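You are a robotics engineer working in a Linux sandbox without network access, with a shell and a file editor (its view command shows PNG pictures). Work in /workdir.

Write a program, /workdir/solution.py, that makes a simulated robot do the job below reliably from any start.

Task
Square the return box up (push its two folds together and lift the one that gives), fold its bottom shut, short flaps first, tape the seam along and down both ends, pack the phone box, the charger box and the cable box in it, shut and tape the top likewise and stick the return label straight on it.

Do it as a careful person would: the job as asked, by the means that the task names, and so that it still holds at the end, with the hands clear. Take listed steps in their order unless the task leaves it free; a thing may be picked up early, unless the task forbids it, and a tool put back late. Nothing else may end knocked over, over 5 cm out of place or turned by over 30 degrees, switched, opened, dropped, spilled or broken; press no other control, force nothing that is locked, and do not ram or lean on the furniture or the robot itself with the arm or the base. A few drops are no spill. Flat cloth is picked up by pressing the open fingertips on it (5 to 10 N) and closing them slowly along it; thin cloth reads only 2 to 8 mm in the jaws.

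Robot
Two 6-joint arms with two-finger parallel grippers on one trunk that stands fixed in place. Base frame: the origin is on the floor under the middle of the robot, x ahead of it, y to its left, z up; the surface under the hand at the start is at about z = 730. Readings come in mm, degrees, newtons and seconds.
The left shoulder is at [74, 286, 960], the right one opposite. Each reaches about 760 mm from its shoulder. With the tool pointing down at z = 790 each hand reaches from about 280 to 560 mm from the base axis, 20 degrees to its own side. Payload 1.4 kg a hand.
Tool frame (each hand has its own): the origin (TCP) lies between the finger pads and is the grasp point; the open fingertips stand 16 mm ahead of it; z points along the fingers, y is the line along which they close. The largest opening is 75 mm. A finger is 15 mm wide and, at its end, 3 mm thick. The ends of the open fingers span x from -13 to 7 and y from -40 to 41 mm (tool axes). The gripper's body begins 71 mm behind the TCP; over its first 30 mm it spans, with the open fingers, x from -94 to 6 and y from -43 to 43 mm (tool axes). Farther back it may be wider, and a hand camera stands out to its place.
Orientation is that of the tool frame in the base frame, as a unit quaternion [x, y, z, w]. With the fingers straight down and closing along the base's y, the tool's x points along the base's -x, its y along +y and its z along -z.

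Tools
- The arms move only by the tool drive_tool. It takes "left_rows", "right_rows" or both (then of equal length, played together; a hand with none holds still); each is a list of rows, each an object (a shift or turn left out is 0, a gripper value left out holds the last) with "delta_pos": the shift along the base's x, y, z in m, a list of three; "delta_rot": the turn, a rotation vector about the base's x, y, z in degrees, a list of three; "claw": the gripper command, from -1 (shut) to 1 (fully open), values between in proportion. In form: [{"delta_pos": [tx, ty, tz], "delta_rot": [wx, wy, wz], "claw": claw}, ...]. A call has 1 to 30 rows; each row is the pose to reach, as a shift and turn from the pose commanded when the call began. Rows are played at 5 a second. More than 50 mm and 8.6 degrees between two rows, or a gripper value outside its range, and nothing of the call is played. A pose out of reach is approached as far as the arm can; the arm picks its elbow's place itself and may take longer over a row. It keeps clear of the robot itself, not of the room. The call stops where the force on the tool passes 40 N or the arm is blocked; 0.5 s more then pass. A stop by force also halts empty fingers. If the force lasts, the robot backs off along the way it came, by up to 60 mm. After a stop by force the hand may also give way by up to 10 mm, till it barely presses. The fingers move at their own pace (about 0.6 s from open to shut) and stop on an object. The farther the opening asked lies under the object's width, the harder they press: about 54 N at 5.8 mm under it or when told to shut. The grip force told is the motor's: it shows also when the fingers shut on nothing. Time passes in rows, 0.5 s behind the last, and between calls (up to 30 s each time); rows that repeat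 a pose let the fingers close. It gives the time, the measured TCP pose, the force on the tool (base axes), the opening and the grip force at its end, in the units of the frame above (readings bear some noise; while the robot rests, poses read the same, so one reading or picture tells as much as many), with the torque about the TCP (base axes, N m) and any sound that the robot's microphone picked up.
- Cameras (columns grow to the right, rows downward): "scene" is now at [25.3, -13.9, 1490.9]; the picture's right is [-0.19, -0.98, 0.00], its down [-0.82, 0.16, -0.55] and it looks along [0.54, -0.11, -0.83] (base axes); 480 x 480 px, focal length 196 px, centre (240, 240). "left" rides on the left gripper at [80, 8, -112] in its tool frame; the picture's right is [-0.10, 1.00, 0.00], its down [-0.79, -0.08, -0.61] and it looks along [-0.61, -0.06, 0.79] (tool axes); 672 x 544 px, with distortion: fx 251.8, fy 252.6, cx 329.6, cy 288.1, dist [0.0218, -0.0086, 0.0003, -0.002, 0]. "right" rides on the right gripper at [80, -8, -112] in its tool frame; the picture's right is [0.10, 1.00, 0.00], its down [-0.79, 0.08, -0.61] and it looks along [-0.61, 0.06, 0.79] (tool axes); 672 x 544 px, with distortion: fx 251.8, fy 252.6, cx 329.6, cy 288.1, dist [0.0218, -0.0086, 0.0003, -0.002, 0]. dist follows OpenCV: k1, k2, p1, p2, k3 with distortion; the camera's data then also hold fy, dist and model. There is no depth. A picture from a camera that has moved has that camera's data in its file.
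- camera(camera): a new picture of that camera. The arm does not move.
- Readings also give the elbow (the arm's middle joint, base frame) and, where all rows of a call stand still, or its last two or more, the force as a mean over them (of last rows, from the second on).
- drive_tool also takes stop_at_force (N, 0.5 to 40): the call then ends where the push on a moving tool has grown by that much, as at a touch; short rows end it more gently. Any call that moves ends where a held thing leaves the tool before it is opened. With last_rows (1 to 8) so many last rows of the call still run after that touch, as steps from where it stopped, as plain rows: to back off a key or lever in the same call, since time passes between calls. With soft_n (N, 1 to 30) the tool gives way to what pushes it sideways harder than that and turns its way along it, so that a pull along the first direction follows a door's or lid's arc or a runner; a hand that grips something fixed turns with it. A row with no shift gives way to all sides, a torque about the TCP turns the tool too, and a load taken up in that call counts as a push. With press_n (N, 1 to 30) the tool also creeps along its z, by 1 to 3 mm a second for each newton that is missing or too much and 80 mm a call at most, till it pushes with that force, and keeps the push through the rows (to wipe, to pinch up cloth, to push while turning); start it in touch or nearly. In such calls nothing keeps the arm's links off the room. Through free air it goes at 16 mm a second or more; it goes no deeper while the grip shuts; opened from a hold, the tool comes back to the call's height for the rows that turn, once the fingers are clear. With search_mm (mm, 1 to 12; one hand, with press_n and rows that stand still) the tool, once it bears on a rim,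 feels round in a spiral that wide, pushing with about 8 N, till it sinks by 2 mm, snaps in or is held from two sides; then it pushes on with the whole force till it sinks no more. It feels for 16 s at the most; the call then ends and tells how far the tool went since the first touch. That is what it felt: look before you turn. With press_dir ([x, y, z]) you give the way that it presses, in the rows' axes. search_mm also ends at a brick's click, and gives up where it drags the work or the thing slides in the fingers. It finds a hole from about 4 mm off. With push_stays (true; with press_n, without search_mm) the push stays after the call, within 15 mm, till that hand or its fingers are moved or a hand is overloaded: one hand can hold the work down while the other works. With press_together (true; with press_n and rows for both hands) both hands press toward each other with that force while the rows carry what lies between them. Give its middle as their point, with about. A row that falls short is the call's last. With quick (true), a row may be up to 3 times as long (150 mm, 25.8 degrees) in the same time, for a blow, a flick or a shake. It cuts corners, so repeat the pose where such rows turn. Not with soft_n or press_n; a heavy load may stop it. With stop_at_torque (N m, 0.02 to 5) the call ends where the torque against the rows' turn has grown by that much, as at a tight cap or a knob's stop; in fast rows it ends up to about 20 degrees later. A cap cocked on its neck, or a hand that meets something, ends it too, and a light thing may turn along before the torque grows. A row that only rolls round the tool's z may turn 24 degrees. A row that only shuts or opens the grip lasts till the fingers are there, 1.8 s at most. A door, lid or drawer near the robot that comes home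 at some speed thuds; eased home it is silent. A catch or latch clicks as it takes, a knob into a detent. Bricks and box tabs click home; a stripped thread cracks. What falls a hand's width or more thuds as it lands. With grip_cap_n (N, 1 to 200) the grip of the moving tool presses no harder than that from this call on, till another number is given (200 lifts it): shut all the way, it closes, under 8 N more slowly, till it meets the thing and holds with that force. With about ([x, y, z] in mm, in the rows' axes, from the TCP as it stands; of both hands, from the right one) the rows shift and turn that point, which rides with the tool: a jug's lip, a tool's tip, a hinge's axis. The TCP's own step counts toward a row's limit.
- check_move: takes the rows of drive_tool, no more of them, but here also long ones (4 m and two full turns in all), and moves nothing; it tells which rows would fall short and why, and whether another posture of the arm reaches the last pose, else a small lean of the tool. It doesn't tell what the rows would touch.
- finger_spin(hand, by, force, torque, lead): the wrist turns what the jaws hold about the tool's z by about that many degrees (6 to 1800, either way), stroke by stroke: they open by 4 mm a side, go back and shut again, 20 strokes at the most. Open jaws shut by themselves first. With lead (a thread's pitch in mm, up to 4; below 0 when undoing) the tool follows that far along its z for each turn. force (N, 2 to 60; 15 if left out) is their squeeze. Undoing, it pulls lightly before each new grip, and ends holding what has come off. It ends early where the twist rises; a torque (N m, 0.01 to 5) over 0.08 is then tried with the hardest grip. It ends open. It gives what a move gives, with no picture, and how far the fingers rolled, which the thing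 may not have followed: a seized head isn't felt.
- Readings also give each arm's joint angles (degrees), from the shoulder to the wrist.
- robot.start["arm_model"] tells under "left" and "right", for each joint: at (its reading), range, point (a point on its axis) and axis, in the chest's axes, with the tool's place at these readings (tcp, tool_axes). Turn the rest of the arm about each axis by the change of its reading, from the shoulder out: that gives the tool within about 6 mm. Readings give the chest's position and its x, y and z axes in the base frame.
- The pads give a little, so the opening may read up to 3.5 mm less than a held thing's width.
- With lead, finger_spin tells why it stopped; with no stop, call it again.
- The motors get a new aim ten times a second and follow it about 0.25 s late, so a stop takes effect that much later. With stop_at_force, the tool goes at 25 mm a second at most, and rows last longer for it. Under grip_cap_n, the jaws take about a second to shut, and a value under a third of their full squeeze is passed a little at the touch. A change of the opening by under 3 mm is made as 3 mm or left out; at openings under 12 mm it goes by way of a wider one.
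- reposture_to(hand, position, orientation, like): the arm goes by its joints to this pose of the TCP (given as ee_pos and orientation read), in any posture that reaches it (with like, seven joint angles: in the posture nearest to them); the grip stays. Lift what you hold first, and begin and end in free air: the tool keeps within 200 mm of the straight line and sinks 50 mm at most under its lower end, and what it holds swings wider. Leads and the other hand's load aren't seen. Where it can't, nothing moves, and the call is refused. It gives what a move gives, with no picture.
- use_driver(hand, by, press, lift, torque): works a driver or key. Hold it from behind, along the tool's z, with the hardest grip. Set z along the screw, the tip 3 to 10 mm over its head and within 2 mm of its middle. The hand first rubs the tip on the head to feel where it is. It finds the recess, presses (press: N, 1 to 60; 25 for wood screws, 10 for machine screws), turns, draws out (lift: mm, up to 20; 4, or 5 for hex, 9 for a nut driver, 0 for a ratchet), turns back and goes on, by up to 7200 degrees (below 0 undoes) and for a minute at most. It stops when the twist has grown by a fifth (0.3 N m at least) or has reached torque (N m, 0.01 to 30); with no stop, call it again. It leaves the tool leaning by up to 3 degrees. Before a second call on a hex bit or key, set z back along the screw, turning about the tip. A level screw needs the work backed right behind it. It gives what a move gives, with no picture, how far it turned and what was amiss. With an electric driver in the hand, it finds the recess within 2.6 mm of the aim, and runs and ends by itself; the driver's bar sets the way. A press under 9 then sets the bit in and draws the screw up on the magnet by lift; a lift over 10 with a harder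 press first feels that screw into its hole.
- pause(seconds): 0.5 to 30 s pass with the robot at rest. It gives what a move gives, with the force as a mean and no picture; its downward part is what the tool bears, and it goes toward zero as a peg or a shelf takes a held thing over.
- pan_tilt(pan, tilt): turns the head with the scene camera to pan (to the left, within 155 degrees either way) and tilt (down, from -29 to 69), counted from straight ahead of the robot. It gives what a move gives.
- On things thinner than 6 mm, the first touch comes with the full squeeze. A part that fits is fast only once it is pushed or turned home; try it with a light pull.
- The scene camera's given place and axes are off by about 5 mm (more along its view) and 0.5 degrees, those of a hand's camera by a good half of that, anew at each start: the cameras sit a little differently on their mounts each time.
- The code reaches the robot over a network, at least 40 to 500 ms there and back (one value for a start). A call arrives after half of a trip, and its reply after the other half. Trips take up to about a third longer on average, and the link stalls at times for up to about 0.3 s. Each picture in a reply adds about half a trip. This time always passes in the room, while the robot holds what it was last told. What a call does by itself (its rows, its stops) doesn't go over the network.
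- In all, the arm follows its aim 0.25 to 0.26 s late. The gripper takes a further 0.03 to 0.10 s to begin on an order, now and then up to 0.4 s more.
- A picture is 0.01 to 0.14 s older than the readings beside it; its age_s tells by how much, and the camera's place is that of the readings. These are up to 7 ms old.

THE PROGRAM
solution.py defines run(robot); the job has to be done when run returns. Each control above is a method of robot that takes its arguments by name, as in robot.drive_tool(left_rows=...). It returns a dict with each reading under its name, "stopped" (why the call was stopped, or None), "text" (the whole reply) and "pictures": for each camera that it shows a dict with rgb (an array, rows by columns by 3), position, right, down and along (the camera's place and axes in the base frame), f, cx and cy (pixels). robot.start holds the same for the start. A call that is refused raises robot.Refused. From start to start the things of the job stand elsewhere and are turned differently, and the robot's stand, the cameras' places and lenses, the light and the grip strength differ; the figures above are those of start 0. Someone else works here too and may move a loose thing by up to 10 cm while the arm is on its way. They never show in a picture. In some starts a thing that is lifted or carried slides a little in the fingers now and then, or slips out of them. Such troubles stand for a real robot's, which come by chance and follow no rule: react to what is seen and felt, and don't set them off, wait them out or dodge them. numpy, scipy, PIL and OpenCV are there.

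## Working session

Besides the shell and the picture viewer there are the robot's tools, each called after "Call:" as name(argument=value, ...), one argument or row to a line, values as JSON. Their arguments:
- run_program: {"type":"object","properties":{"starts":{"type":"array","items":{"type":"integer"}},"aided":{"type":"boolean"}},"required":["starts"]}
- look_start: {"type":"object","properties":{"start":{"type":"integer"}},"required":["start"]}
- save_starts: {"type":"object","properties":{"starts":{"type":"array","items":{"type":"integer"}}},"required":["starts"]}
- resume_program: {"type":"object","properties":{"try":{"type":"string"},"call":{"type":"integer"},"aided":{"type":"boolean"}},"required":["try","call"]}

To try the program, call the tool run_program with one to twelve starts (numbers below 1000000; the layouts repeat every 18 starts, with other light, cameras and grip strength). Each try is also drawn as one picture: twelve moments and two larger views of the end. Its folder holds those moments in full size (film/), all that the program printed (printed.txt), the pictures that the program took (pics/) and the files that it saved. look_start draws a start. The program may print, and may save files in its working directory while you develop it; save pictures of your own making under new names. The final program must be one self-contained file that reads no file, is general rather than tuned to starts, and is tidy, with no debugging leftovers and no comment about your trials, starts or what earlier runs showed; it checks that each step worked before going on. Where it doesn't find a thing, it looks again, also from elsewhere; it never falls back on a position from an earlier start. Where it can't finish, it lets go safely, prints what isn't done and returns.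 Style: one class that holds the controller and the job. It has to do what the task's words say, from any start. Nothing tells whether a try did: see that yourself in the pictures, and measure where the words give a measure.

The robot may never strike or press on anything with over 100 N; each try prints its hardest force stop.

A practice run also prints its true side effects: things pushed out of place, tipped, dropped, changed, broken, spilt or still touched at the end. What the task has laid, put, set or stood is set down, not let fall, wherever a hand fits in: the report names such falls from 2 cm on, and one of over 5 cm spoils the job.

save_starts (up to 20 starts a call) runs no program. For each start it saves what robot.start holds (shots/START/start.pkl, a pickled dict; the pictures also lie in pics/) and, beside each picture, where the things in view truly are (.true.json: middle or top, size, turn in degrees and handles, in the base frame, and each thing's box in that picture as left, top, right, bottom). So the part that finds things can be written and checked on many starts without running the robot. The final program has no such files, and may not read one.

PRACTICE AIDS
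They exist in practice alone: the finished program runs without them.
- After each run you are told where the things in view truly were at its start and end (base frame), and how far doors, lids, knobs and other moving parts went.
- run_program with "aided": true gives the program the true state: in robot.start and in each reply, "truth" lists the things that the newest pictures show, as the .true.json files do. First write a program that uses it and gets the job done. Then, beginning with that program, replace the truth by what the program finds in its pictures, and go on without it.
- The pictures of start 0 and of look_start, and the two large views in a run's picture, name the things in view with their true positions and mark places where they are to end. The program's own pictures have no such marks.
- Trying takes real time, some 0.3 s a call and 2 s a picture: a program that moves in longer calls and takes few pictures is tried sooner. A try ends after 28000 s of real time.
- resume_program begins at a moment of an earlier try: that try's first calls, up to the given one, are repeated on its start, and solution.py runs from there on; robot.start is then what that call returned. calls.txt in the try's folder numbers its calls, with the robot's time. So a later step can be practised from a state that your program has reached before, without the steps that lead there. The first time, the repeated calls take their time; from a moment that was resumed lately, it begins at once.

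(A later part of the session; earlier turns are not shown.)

View /workdir/tmp/a.png

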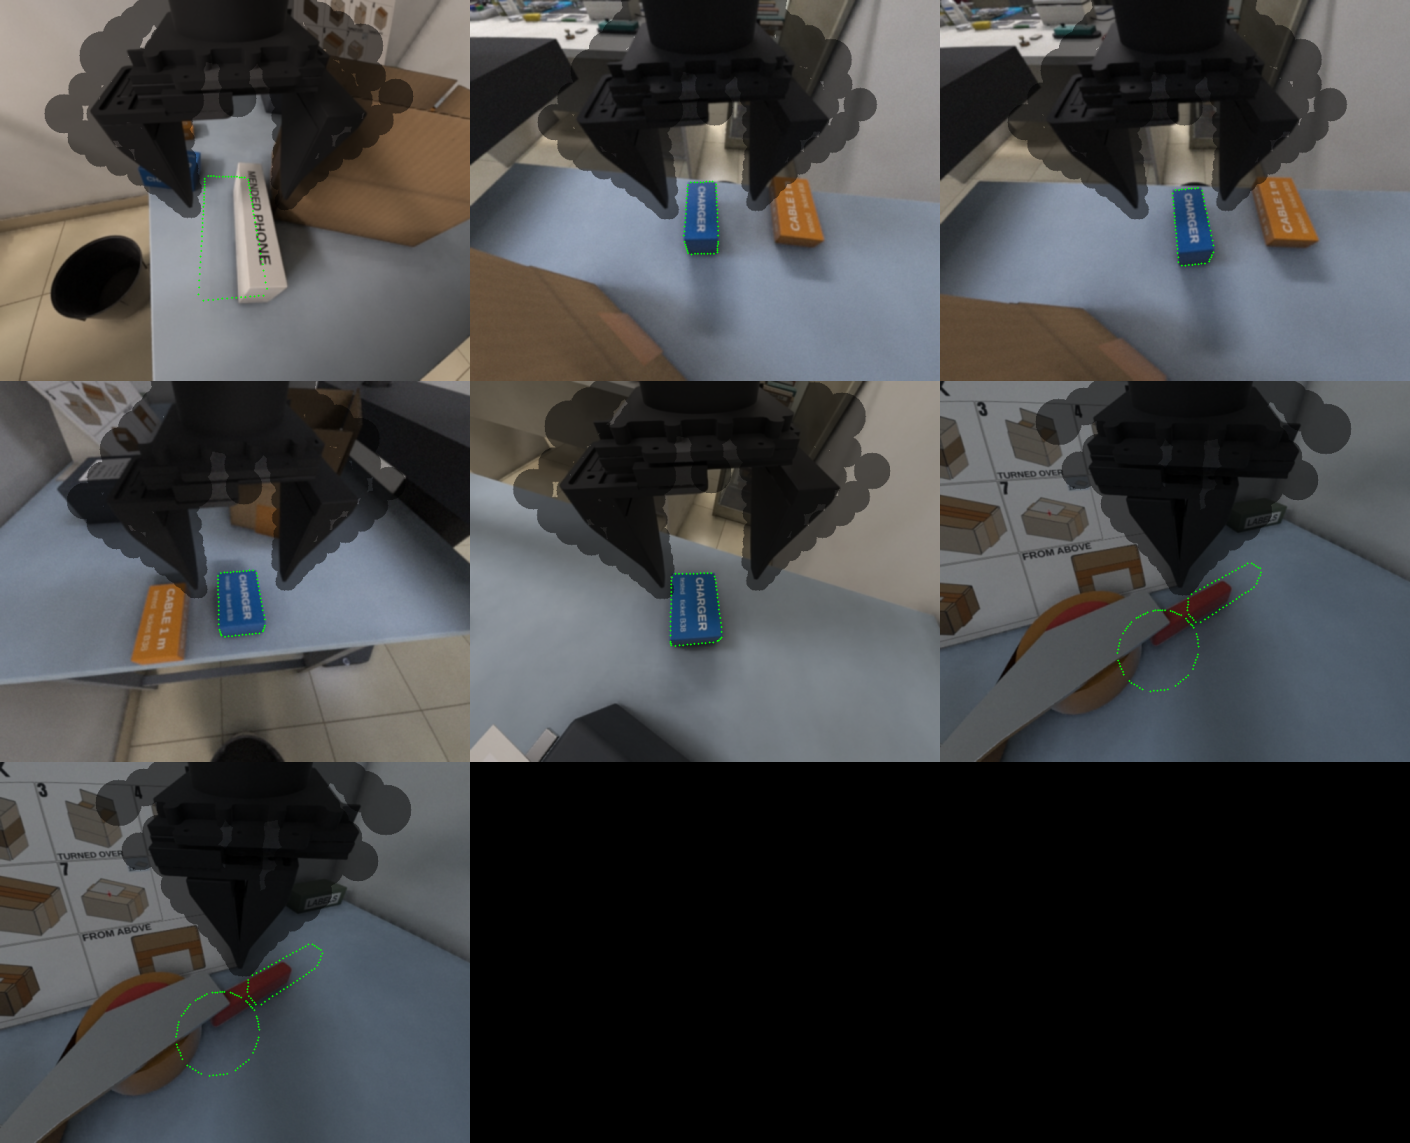

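```bash
cd /workdir; wc -l src/*; cat src/a_geo.py src/b_things.py
```

```text
   235 src/a_geo.py
   217 src/b_things.py
   247 src/c_ctl.py
   313 src/d_see.py
   271 src/e_hand.py
   475 src/f_box.py
   112 src/g_job.py
     4 src/z_run.py
  1874 total
"""Square up, fold, tape, pack and label a return box with two soft arms.

Lengths are in mm, angles in degrees, forces in N, all in the base frame.
For the box, u runs along its long walls to the robot's right and w across them, away from it.
"""
import contextlib
import functools
import heapq
import itertools
from collections import Counter, namedtuple
from types import SimpleNamespace

import cv2
import numpy as np
from scipy.spatial.distance import cdist
from scipy.spatial.transform import Rotation

X, Y, Z = np.eye(3)
TABLE = 730.0

# ---------------------------------------------------------------- the robot
HANDS = ("left", "right")
CAMERAS = ("scene", *HANDS)
BASES = {"left": np.array([60, 300, 960.0]), "right": np.array([60, -300, 960.0])}
OTHER = {"left": "right", "right": "left"}
LIMITS = np.array([[-148, 173], [-88, 118], [20, 175], [-88, 88], [2, 178], [-118, 118]], float)
STIFFNESS = np.array([80, 80, 80, 10, 10, 10.0])      # N m per radian between command and reading
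FLEX = np.array([0.0, 0.03, 0.03, 0.68, 0.5, 0.5])    # degrees per N m between reading and link
OFFSETS = np.array([0, 0.3, -0.5, 1.2, 0, 0]), np.array([0.5, 0.4, 0.5, 2.3, 1.2, 2.2])    # of the readings: mean and spread
ZEROED = np.array([0, 36, 89, 53, 86, 2.0])           # the posture in which the offsets do not move the TCP
ZERO_ERROR = {"left": np.array([1.7, 1.9, 3.4]), "right": np.array([1.7, -1.9, 3.4])}
PARK = np.array([-38, -5, 85, 62, 90, 0.0])
WATCH = {"left": np.array([-18, 18, 111, 69, 30, 66.0]), "right": np.array([-41, 13, 88, 71, 56, -51.0])}
END_VIEW = np.array([-27, 14, 95, 43, 37, -98.0])
SURVEY = np.array([[14, 14, 93, 24, 70, -74], [8, 38, 57, 72, 47, 10], [-13, 37, 85, 67, 41, 34], [-7, 29, 95, 70, 50, 73],
                   [48, 21, 74, 70, 114, 82], [62, -6, 131, 9, 134, 83], [63, 5, 113, 70, 126, -84]], float)
OPEN = 75.0
TCP = np.zeros(3)
TIP = np.array([-3.0, 0, 16])
FINGER = np.array([(16, -13, 3), (-11, -23, 10), (-30, -42, 19), (-48, -68, 30), (-56, -90, 32), (-71, -94, 32)], float)
GRIPPER = np.array([(x, y, z, 0) for x in np.linspace(-94, 6, 6) for y in np.linspace(-43, 43, 5) for z in (-71, -87)]
                   + [(-44, 0, z, 32) for z in (-100, -125, -150, -175)]
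                   + [(x, 0, -122, 6) for x in (0, 20, 40, 60)] + [(85, 0, -118, 21)], float)

Spot = namedtuple("Spot", "point axes at opening push", defaults=(TIP, None, TCP))
Spot.__doc__ = "The tool, turned to axes, has its point `at` on `point` and exerts the force `push` there."


def unit(v):
    return np.asarray(v, float) / np.linalg.norm(v)


def cos(angle):
    return np.cos(np.radians(angle))


def sin(angle):
    return np.sin(np.radians(angle))


def heading(angle):
    return cos(angle) * X + sin(angle) * Y


def bearing(v):
    return np.degrees(np.arctan2(v[1], v[0]))


def wrap(angle, period=360):
    return (angle + period / 2) % period - period / 2


def near(state, goal, slack):
    """Whether a state (x, y, yaw) is within the slack (mm, degrees) of the goal."""
    return np.linalg.norm(state[:2] - goal[:2]) < slack[0] and abs(wrap(state[2] - goal[2])) <= slack[1]


def turned(rotvec):
    return Rotation.from_rotvec(np.radians(rotvec)).as_matrix()


def turn_of(matrix):
    return np.degrees(Rotation.from_matrix(matrix).as_rotvec())


def frame(z, x):
    """Axes with this z, and with x as near to the given one as may be."""
    z = unit(z)
    x = unit(x - (x @ z) * z)
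    return np.column_stack([x, np.cross(z, x), z])


def pose_of(spot):
    return spot.point - spot.axes @ spot.at, spot.axes


def moved(spot, shift=TCP, **changes):
    return spot._replace(point=spot.point + shift, **changes)


def above(spot, rise, back=0):
    """The spot raised and drawn back along the fingers, without its push."""
    return moved(spot, rise * Z - back * spot.axes[:, 2], push=TCP)


def stride(start, goal):
    """The shift and the turn that lead from one spot to another."""
    position, axes = pose_of(start)
    return goal.point - position - axes @ goal.at, turn_of(goal.axes @ axes.T)


def line(start, goal, count):
    """So many spots on the straight way from one spot to another."""
    shift, spin = stride(start, goal)
    return [Spot(goal.point - rest * shift, turned(-rest * spin) @ goal.axes, goal.at) for rest in np.arange(count)[::-1] / count]


def on(state, spot, height=TABLE):
    """A spot given in the axes of a thing with this state (x, y, yaw), in the base frame."""
    turn = turned(state[2] * Z)
    return spot._replace(point=turn @ spot.point + [*state[:2], height], axes=turn @ spot.axes, push=turn @ spot.push)


def riding(state, spot):
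    """Likewise, with the tool keeping its axes as the thing turns."""
    return spot._replace(point=on(state, spot).point)


def arm_chain(base, q):
    """Shoulder, elbow, knuckle, wrist and TCP, and the tool's axes, for one or many sets of joint angles."""
    side = np.sign(base[1])
    swing, shoulder, elbow, knuckle, yaw, roll = np.moveaxis(q, -1, 0)[..., None]
    out = cos(swing) * X - side * sin(swing) * Y

    def ray(angle):
        return sin(angle) * out + cos(angle) * Z

    pitch = shoulder + elbow + knuckle
    z = sin(yaw) * ray(pitch) - side * cos(yaw) * np.cross(Z, out)
    x = cos(roll) * ray(pitch + 90) - side * sin(roll) * np.cross(z, ray(pitch + 90))
    links = [base + 20 * out, 264 * ray(shoulder),
             245 * ray(shoulder + elbow) + 60 * ray(shoulder + elbow - 90), 74 * ray(pitch), 166.3 * z + 44 * x]
    return np.cumsum(np.stack(links, -2), -2), np.stack([x, np.cross(z, x), z], -1)


def tool_pose(base, q):
    points, axes = arm_chain(base, q)
    return points[..., 4, :], axes


def joints_for(base, position, axes):
    """Joint angles that give a pose of the TCP; NaN where it is out of reach."""
    side = np.sign(base[1])
    x, z = axes[:, 0], axes[:, 2]
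    wrist = position - 166.3 * z - 44 * x - base
    out = heading(bearing(wrist))
    pitch = wrap(np.degrees(np.arctan2(z @ out, z[2])) - 135) + 135
    far, high = wrist @ out - 20 - 74 * sin(pitch), wrist[2] - 74 * cos(pitch)
    upper, lower = 264.0, np.hypot(245, 60)
    stretch = (far ** 2 + high ** 2 - upper ** 2 - lower ** 2) / (2 * upper * lower)
    if abs(stretch) > 1:
        return np.full(6, np.nan)
    bend = np.degrees(np.arccos(stretch))
    shoulder = np.degrees(np.arctan2(far, high) - np.arctan2(lower * sin(bend), upper + lower * cos(bend)))
    elbow = bend + np.degrees(np.arctan2(60, 245))
    yaw = np.degrees(np.arcsin(np.clip(z[1] * out[0] - z[0] * out[1], -1, 1)))
    level = cos(pitch) * out - sin(pitch) * Z
    roll = np.degrees(np.arctan2(np.linalg.det([level, x, z]), level @ x))
    return np.array([-side * bearing(wrist), shoulder, elbow, pitch - shoulder - elbow, 90 + side * yaw, -side * roll])


def joint_room(q):
    """How far the joint nearest to its end is from it."""
    return np.nan_to_num(np.minimum(q - LIMITS[:, 0], LIMITS[:, 1] - q).min(-1), nan=-99)


def joint_torques(hand, q, loads):
    """Torques (N m) that forces at points of the tool, given as (point, force), put on the joints."""
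    (shoulder, elbow, knuckle, wrist, tcp), axes = arm_chain(BASES[hand], q)
    side = np.sign(BASES[hand][1])
    across = heading(90 - side * q[0])
    pivots = np.array([BASES[hand], shoulder, elbow, knuckle, wrist, wrist])
    spins = np.array([-side * Z, across, across, across, -side * unit(np.cross(across, wrist - knuckle)), -side * axes[:, 2]])
    moment = sum((np.cross(tcp + axes @ at - pivots, force) for at, force in loads), np.zeros((6, 3)))
    return (spins * moment).sum(1) / 1000


def flex(hand, q, loads):
    """How far the links bend beyond the readings under the gripper's weight and these loads."""
    return FLEX * joint_torques(hand, q, loads + [(np.array([-44, 0, -96.0]), -9 * Z)])


def hand_balls(opening):
    """The gripper as balls (x, y, z, radius) in the tool's axes."""
    balls = []
    for z in (16, 7, -2, -11, -20, -30, -40, -48, -56, -68):
        back, thick = (np.interp(-z, -FINGER[:, 0], FINGER[:, i]) for i in (1, 2))
        for x in np.linspace(back, 6, 2 + int((6 - back) / 24)):
            balls += [(x, s * (opening / 2 + t), z, 0) for s in (1, -1) for t in (0, thick)]
    return np.vstack([balls, GRIPPER])


def arm_balls(base, q, balls):
    """The given balls of the hand and those of the arm's links in the base frame."""
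    points, axes = arm_chain(base, q)
    on_hand = points[..., 4:, :] + balls[:, :3] @ np.swapaxes(axes, -1, -2)
    place = np.r_[0.2:1:0.2, 1:2.01:0.125, 2.5, 3]
    share = np.maximum(0, 1 - np.abs(place[:, None] - np.arange(5)))
    radii = np.r_[balls[:, 3], np.interp(place, (0, 1, 1.3, 2, 3), (44, 52, 52, 40, 36))]
    centres = np.concatenate([on_hand, share @ points], -2)
    return np.concatenate([centres, np.broadcast_to(radii[:, None], centres.shape[:-1] + (1,))], -1)


def apart(one, other):
    """The least distance from one or many sets of balls (..., n, 4) to another set."""
    distance = (cdist(one[..., :3].reshape(-1, 3), other[:, :3]) - other[:, 3]).min(1)
    return (distance.reshape(one.shape[:-1]) - one[..., 3]).min(-1)


def block(centre, size, axes=np.eye(3)):
    return np.asarray(centre, float), axes, np.asarray(size, float) / 2


def gap(balls, blocks):
    """The least distance from the balls (..., n, 4) to any of the blocks; below zero inside."""
    least = np.full(balls.shape[:-2], 999.0)
    for centre, axes, half in blocks:
        d = np.abs((balls[..., :3] - centre) @ axes) - half
        away = np.sqrt((np.maximum(d, 0) ** 2).sum(-1)) + np.minimum(d.max(-1), 0) - balls[..., 3]
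        least = np.minimum(least, away.min(-1))
    return least


TRUNK = [block((45, 0, 867), (250, 880, 44)), block((0, 0, 1200), (120, 120, 600))]
TABLE_TOP = block((500, 0, TABLE - 100), (2000, 3000, 200))


# ---------------------------------------------------------------- the things
ITEMS = {"phone": np.array([138, 58, 30.0]), "charger": np.array([70, 50, 34.0]), "cable": np.array([85, 46, 26.0])}
LABEL_HEIGHT = 805.0
LABEL_OFFSET = 20    # from the seam to the middle of the stuck label
# How a thing differs from the table in log(red / green), log(blue / green) and log(green), scaled to about one.
COLOURS = {"box": (1.8, -1.8, 0), "phone": (3, -3, 1.2), "label": (0, 0, 3.5), "leaflet": (1, -1, 4), "charger": (-1.6, 1.6, 0),
           "cable": (0.5, -1.2, 0), "gun": (1.6, 1.6, 0), "roll": (1.4, -0.3, 0), "sticker": (-1.2, 1.2, 1)}
LIES = {**dict.fromkeys(ITEMS, (0, 1, 2)), "gun": (0, 1)}    # an item flat, on a side or on an end; the gun as given or overturned
GRID = np.stack(np.meshgrid(np.arange(150, 1000, 4.0), np.arange(-950, 600, 4.0), 0, indexing="ij"), -1)[:, :, 0]
FLAPS = ("left", "right", "near", "far")
FOLDS = ((0, 0, 0, 0), (0, 55, 0, 0), (55, 55, 0, 0), (85, 85, 42, 0), (85, 85, 42, 42), (90, 90, 90, 90))
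LEANING = 25         # a flap that stays in by more than this is creased
FITS = 0.55          # the share of a thing's outline that the pictures must bear out
TRIES = 7
# Width in the jaws, squeeze, weight and centre of mass.
GRIPS = {"phone": (58, 20, 2.0, 15 * Z), "charger": (49.5, 20, 0.8, 17 * Z), "cable": (45.5, 20, 0.6, 13 * Z), "gun": (22, 200, 5.0, np.array([10, -5, 29.0]))}
# How an item is held to go into the box (pitch, offset) and where it goes (u, w, headings of the tool's x, height).
PACKING = {"phone": (16, 24, 0, 0, (0, 180), 8), "charger": (0, 16, -29, -10, (-90,), 38), "cable": (0, 22, 29, -5, (-90,), 38)}
ROLLER = np.array([140.5, -49.5, 29])
HOVER = 75.0
ASIDE = 170          # the work keeps to the right of this y
# Where the arms can do each piece of the work (x, y, yaw).
SQUARING, SQUARED = np.array([425, -140, -86.0]), np.array([418, -45, -86.0])
FOLDING, TAPING = np.array([480, -212, -64.0]), np.array([424, -152, -49.0])
LYING, FILLING = np.array([470, -130, -75.0]), np.array([355, -5, -119.0])
GUN_STAND = np.array([390, -543, 47.0])


def placed(parts, origin, axes):
    return [(origin + axes @ centre, axes @ turn, half) for centre, turn, half in parts]


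def balls_of(parts):
    """Points on the edges and faces of blocks, as balls without a radius."""
    points = np.vstack([centre + np.array(list(itertools.product(*[np.linspace(-h, h, 2 + int(h / 25)) if h > 3 else [0] for h in half]))) @ axes.T
                        for centre, axes, half in parts])
    return np.c_[points, np.zeros(len(points))]


def board(start, along, length, across, width, outward):
    """A panel of card, from the middle of one edge of its inner face."""
    return block(start + along * length / 2 + 2 * outward, (length, width, 4), np.column_stack([along, across, outward]))


def box_parts(skew, flaps, far_end):
    """The box about its middle: x along the long walls, z toward the end whose flaps are given."""
    short, slant = cos(skew) * X + sin(skew) * Y, sin(skew) * X - cos(skew) * Y
    walls = [(-95 * X, -slant, short, 140, 42), (95 * X, slant, short, 140, 42), (-70 * short, -Y, X, 190, 46), (70 * short, Y, X, 190, 46)]
    parts = [board(middle - height * Z, Z, 2 * height, across, width, out) for middle, out, across, width, height in walls]
    for end, angles in ((Z, flaps), (-Z, [far_end] * 4)):
        for (middle, out, across, width, height), angle in zip(walls, angles):
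            along, outward = cos(angle) * end - sin(angle) * out, cos(angle) * out + sin(angle) * end
            parts.append(board(middle + 2 * (out - outward) + height * end, along, 70, across, width - 2, outward))
    return parts


def gun_parts(whole, overturned):
    """The tape gun about its middle, lying on its side: its handle with the red hub or the roll, or all of it."""
    handle = [block((-92, -17, 0), (122, 22, 34))]
    if whole:
        return handle + [block((32, 8.5, 0), (100, 100, 58), turned(angle * Z)) for angle in (0, 45)] + [block((115, -38, 0), (76, 50, 58))]
    height, width, thick = (1, 104, 50) if overturned else (27, 72, 1)
    return handle + [block((32, 8.5, height), (width, 0.268 * width, thick), turned(angle * Z)) for angle in range(0, 180, 30)]


def shape(name, whole, lie=0):
    """Blocks about the place on the table under a thing: what shows of it in its colour, or all of it."""
    if name == "gun":
        return placed(gun_parts(whole, lie), (29 - 2 * lie) * Z, turned(180 * lie * X))
    if name == "leaflet":
        return [block((0, -31, 132), (420, 3, 295), turned(-26 * X))]
    if name == "feeder":
        return [block((0, 26, 37), (120, 118, 74))]
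    if name == "label":
        return [block((0, 0, LABEL_HEIGHT - TABLE), (76, 114, 0.4))] + shape("feeder", whole) * whole
    if name == "sticker":
        return [block((0, 0, 97), (114, 76, 0.4))]
    size = ITEMS[name][[[0, 1, 2], [0, 2, 1], [1, 2, 0]][lie]]
    return [block(size[2] * Z, (*size[:2], 0.4))] if name == "phone" and not whole else [block(size[2] / 2 * Z, size)]


def item_grasp(name, flip, pitch, lean, off):
    """A grasp from above across an item, in its own axes."""
    _, width, height = ITEMS[name]
    x, opening = heading(flip), min(OPEN, width + 22)
    tip = max(height - 19, 6 + opening / 2 * sin(abs(lean)) + 10 * sin(abs(pitch)))
    return Spot((off + 16 * sin(pitch)) * x + tip * Z, turned(lean * x) @ frame(-Z, x) @ turned(pitch * Y), 16 * Z, opening)


def gun_grasp(along, flip, pitch, lean):
    """A grasp from above across the tape gun's handle, in the gun's own axes."""
    return Spot(np.array([along, -17, 25 + 30 * sin(abs(lean))]), turned(lean * X) @ frame(-Z, heading(flip)) @ turned(pitch * Y), TCP, 60)


def hoisting(flip, pitch, ahead, lie):
    """Spots, in the tape gun's axes, that raise it by its handle's end till it hangs so far ahead of where that lay."""
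    grasp = moved(gun_grasp(-138, flip, pitch, 0), lie * (34 * Y - 2 * Z))
    arc = [(ahead * (1 - cos(angle)), 295 * sin(angle), angle / 20) for angle in range(15, 91, 15)] + [(ahead, 325, 5)]
    return [grasp] + [moved(grasp, x * X + z * Z, push=bear * Z, opening=0) for x, z, bear in arc]


def short_spot(side, angle, away=0, rho=57, force=0, lean=None):
    """Closed fingertips on the outside of a short flap (-1 left, 1 right), from the middle of the box's rim."""
    along, normal = cos(angle) * Z - side * sin(angle) * X, sin(angle) * Z + side * cos(angle) * X
    tilt, lean = np.interp(angle, (15, 70), (80, 50)), lean or np.interp(angle, (25, 80), (0.15, 0.03))
    axes = frame(lean * Y - Z if side > 0 else sin(tilt) * X - cos(tilt) * Z, -Y)
    return Spot(95 * side * X - 48 * Y + rho * along + (5 + away) * normal, axes, TIP, 0, -force * normal)


def long_spot(side, angle):
    """Fingers round the left end of a long flap (-1 near, 1 far), from the middle of the box's rim."""
    along = cos(angle) * Z - side * sin(angle) * Y
    return Spot(72 * side * Y - 89 * X + 4 * Z + 54 * along, frame(cos(18) * X - sin(18) * along, -along), TCP, 45)


def sheet_spot(ahead, rise, pitch, swivel, opening=0):
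    """Fingers over and under the near end of a sheet that lies along x."""
    return Spot(ahead * X + rise * Z, turned(pitch * Y) @ frame(heading(swivel), heading(swivel + 90)), TIP, opening)


def peeling(label, swivel):
    """Spots that lead onto the label's free end (four) and then draw it off its feeder."""
    path = ((-50, 60), (-25, 0), (-20, 0), (18, 0), (13, 10), (-12, 20), (-45, 28), (-65, 50), (-65, 115))
    return [on(label + [0, 0, 90], sheet_spot(ahead - 57, rise, 10, swivel, 22 * (i < 4)), LABEL_HEIGHT) for i, (ahead, rise) in enumerate(path)]


def laying(swivel):
    """Spots, from the middle of the box's rim, that let the hanging label down on the top (six) and then come out from under it."""
    path = ((-41, 106, 8), (-31, 66, 8), (-31, 39, 8), (-35, 28, 14), (-38, 18, 21), (-39, 11, 26),
            (-39, 17, 26), (-49, 18, 26), (-61, 20, 26), (-81, 24, 26), (-110, 46, 26), (-110, 100, 26))
    return [moved(sheet_spot(*pose, swivel, 13 * (i > 5)), LABEL_OFFSET * Y) for i, pose in enumerate(path)]


def dab(ahead, aside, rise=0, force=0):
    """Closed fingertips on the stuck label, from the middle of the box's rim."""
    return Spot(np.array([ahead, LABEL_OFFSET + aside, 6.0 + rise]), frame(0.35 * Y - 0.05 * X - Z, -Y), TIP, 0, -force * Z)


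# ---------------------------------------------------------------- pictures
def project(view, eye, points):
    """Pixels of points for a camera at eye (position, axes)."""
    local = (points - eye[0]) @ eye[1]
    depth = np.maximum(local[..., 2], 1.0)
    x, y = np.clip(local[..., 0] / depth, -2, 2), np.clip(local[..., 1] / depth, -2, 2)
    k1, k2, p1, p2 = view.dist[:4]
    r = x * x + y * y
    gain = 1 + k1 * r + k2 * np.minimum(r, 4) ** 2
    return np.stack([x * gain + 2 * p1 * x * y + p2 * (r + 2 * x * x), y * gain + p1 * (r + 2 * y * y) + 2 * p2 * x * y], -1) * view.focal + view.centre


def sample(image, pixels):
    """The image at the pixels; NaN outside of it."""
    flat = pixels.reshape(-1, 2).astype(np.float32)
    padded = np.concatenate([flat, np.zeros((-len(flat) % 1024 or 1024, 2), np.float32)]).reshape(-1, 1024, 2)
    values = cv2.remap(image, padded, None, cv2.INTER_LINEAR, borderValue=(np.nan,) * 3)
    return values.reshape(-1, *image.shape[2:])[:len(flat)].reshape(pixels.shape[:-1] + image.shape[2:])


def first_hits(origin, points, parts):
    """For each point and part, how far past the point the ray to it enters the part; inf if it never does."""
    centres, axes, halves = map(np.array, zip(*parts))
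    distance = np.linalg.norm(points - origin, axis=1, keepdims=True)
    ray = np.einsum("nk,mkj->nmj", (points - origin) / distance, axes) + 1e-12
    start = np.einsum("mk,mkj->mj", origin - centres, axes)
    a, b = (-halves - start) / ray, (halves - start) / ray
    enter, leave = np.minimum(a, b).max(-1), np.maximum(a, b).min(-1)
    return np.where((enter < leave) & (enter > 0), enter - distance, np.inf)


def outline(parts, others, origin, spacing):
    """Points where the parts stand out against what is behind them, seen from origin, spacing radians apart."""
    owner, local, along = [], [], []
    for index, (centre, axes, half) in enumerate(parts):
        seen_from = (origin - centre) @ axes
        for a in np.flatnonzero(half > 6):
            b, c = (a + 1) % 3, (a + 2) % 3
            for signs in itertools.product((-1, 1), repeat=2):
                if (signs[0] * seen_from[b] > half[b]) != (signs[1] * seen_from[c] > half[c]):
                    count = 2 + int(2 * half[a] * np.hypot(seen_from[b], seen_from[c]) / (seen_from @ seen_from) / spacing)
                    edge = np.empty((count, 3))
                    edge[:, a], edge[:, [b, c]] = np.linspace(-1, 1, 2 * count + 1)[1::2] * (half[a] - 2), signs * half[[b, c]]
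                    owner, local, along = owner + [index] * count, local + list(edge), along + [axes[:, a]] * count
    marks = SimpleNamespace(owner=np.array(owner), local=np.array(local))
    points = points_of(marks, parts)
    out = np.cross(points - origin, along)
    out *= np.sign(((points - np.array([part[0] for part in parts])[owner]) * out).sum(1))[:, None] / np.linalg.norm(out, axis=1, keepdims=True)
    behind = first_hits(origin, points + 4 * out, parts).min(1)
    keep = (first_hits(origin, points, parts + others).min(1) > -1.5) & (behind > 15)
    return SimpleNamespace(owner=marks.owner[keep], local=marks.local[keep], points=points[keep], out=out[keep], outer=np.isinf(behind[keep]))


def points_of(marks, parts):
    centres, axes, _ = map(np.array, zip(*parts))
    return centres[marks.owner] + np.einsum("nij,nj->ni", axes[marks.owner], marks.local)


def contrast(view, colour, inner, outer):
    """How much more of the colour the inner pixels have than the outer ones, up to 1; NaN where unseen."""
    return np.clip((sample(view.tones, inner) - sample(view.tones, outer)) @ colour, -0.5, 1)


def find_edges(view, colour, pixels, normals, outer, reach):
    """How far along each normal the picture shows the edge, and how clear it is (0 to 1)."""
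    steps = np.arange(-reach - 1.5, reach + 1.6, 0.5)
    across = pixels[:, None] + steps[:, None] * normals[:, None]
    rgb, tone = sample(view.rgb, across), sample(view.tones, across) @ colour
    slope = np.linalg.norm(rgb[:, 4:-2] - rgb[:, 2:-4], axis=-1) / (rgb[:, 3:-3].sum(-1) + 60)
    likely = np.where(outer[:, None], np.clip(1.6 * (tone[:, :-6] - tone[:, 6:]), 0.02, 1), 0.5)
    slope, steps, rows = np.nan_to_num(slope), steps[3:-3], np.arange(len(pixels))
    peak = np.pad((slope[:, 1:-1] >= slope[:, :-2]) & (slope[:, 1:-1] > slope[:, 2:]), ((0, 0), (1, 1)))
    merit = np.nan_to_num(peak * np.sqrt(slope / 0.02) * likely)
    best = (merit * np.exp(-0.5 * (steps / reach) ** 2)).argmax(1).clip(1, len(steps) - 2)
    before, here, after = (slope[rows, best + i] for i in (-1, 0, 1))
    fine = np.clip(0.25 * (after - before) / np.maximum(2 * here - before - after, 1e-9), -0.25, 0.25)
    return steps[best] + fine, np.where(np.isnan(tone).any(1), np.nan, np.minimum(merit[rows, best], 1))
```

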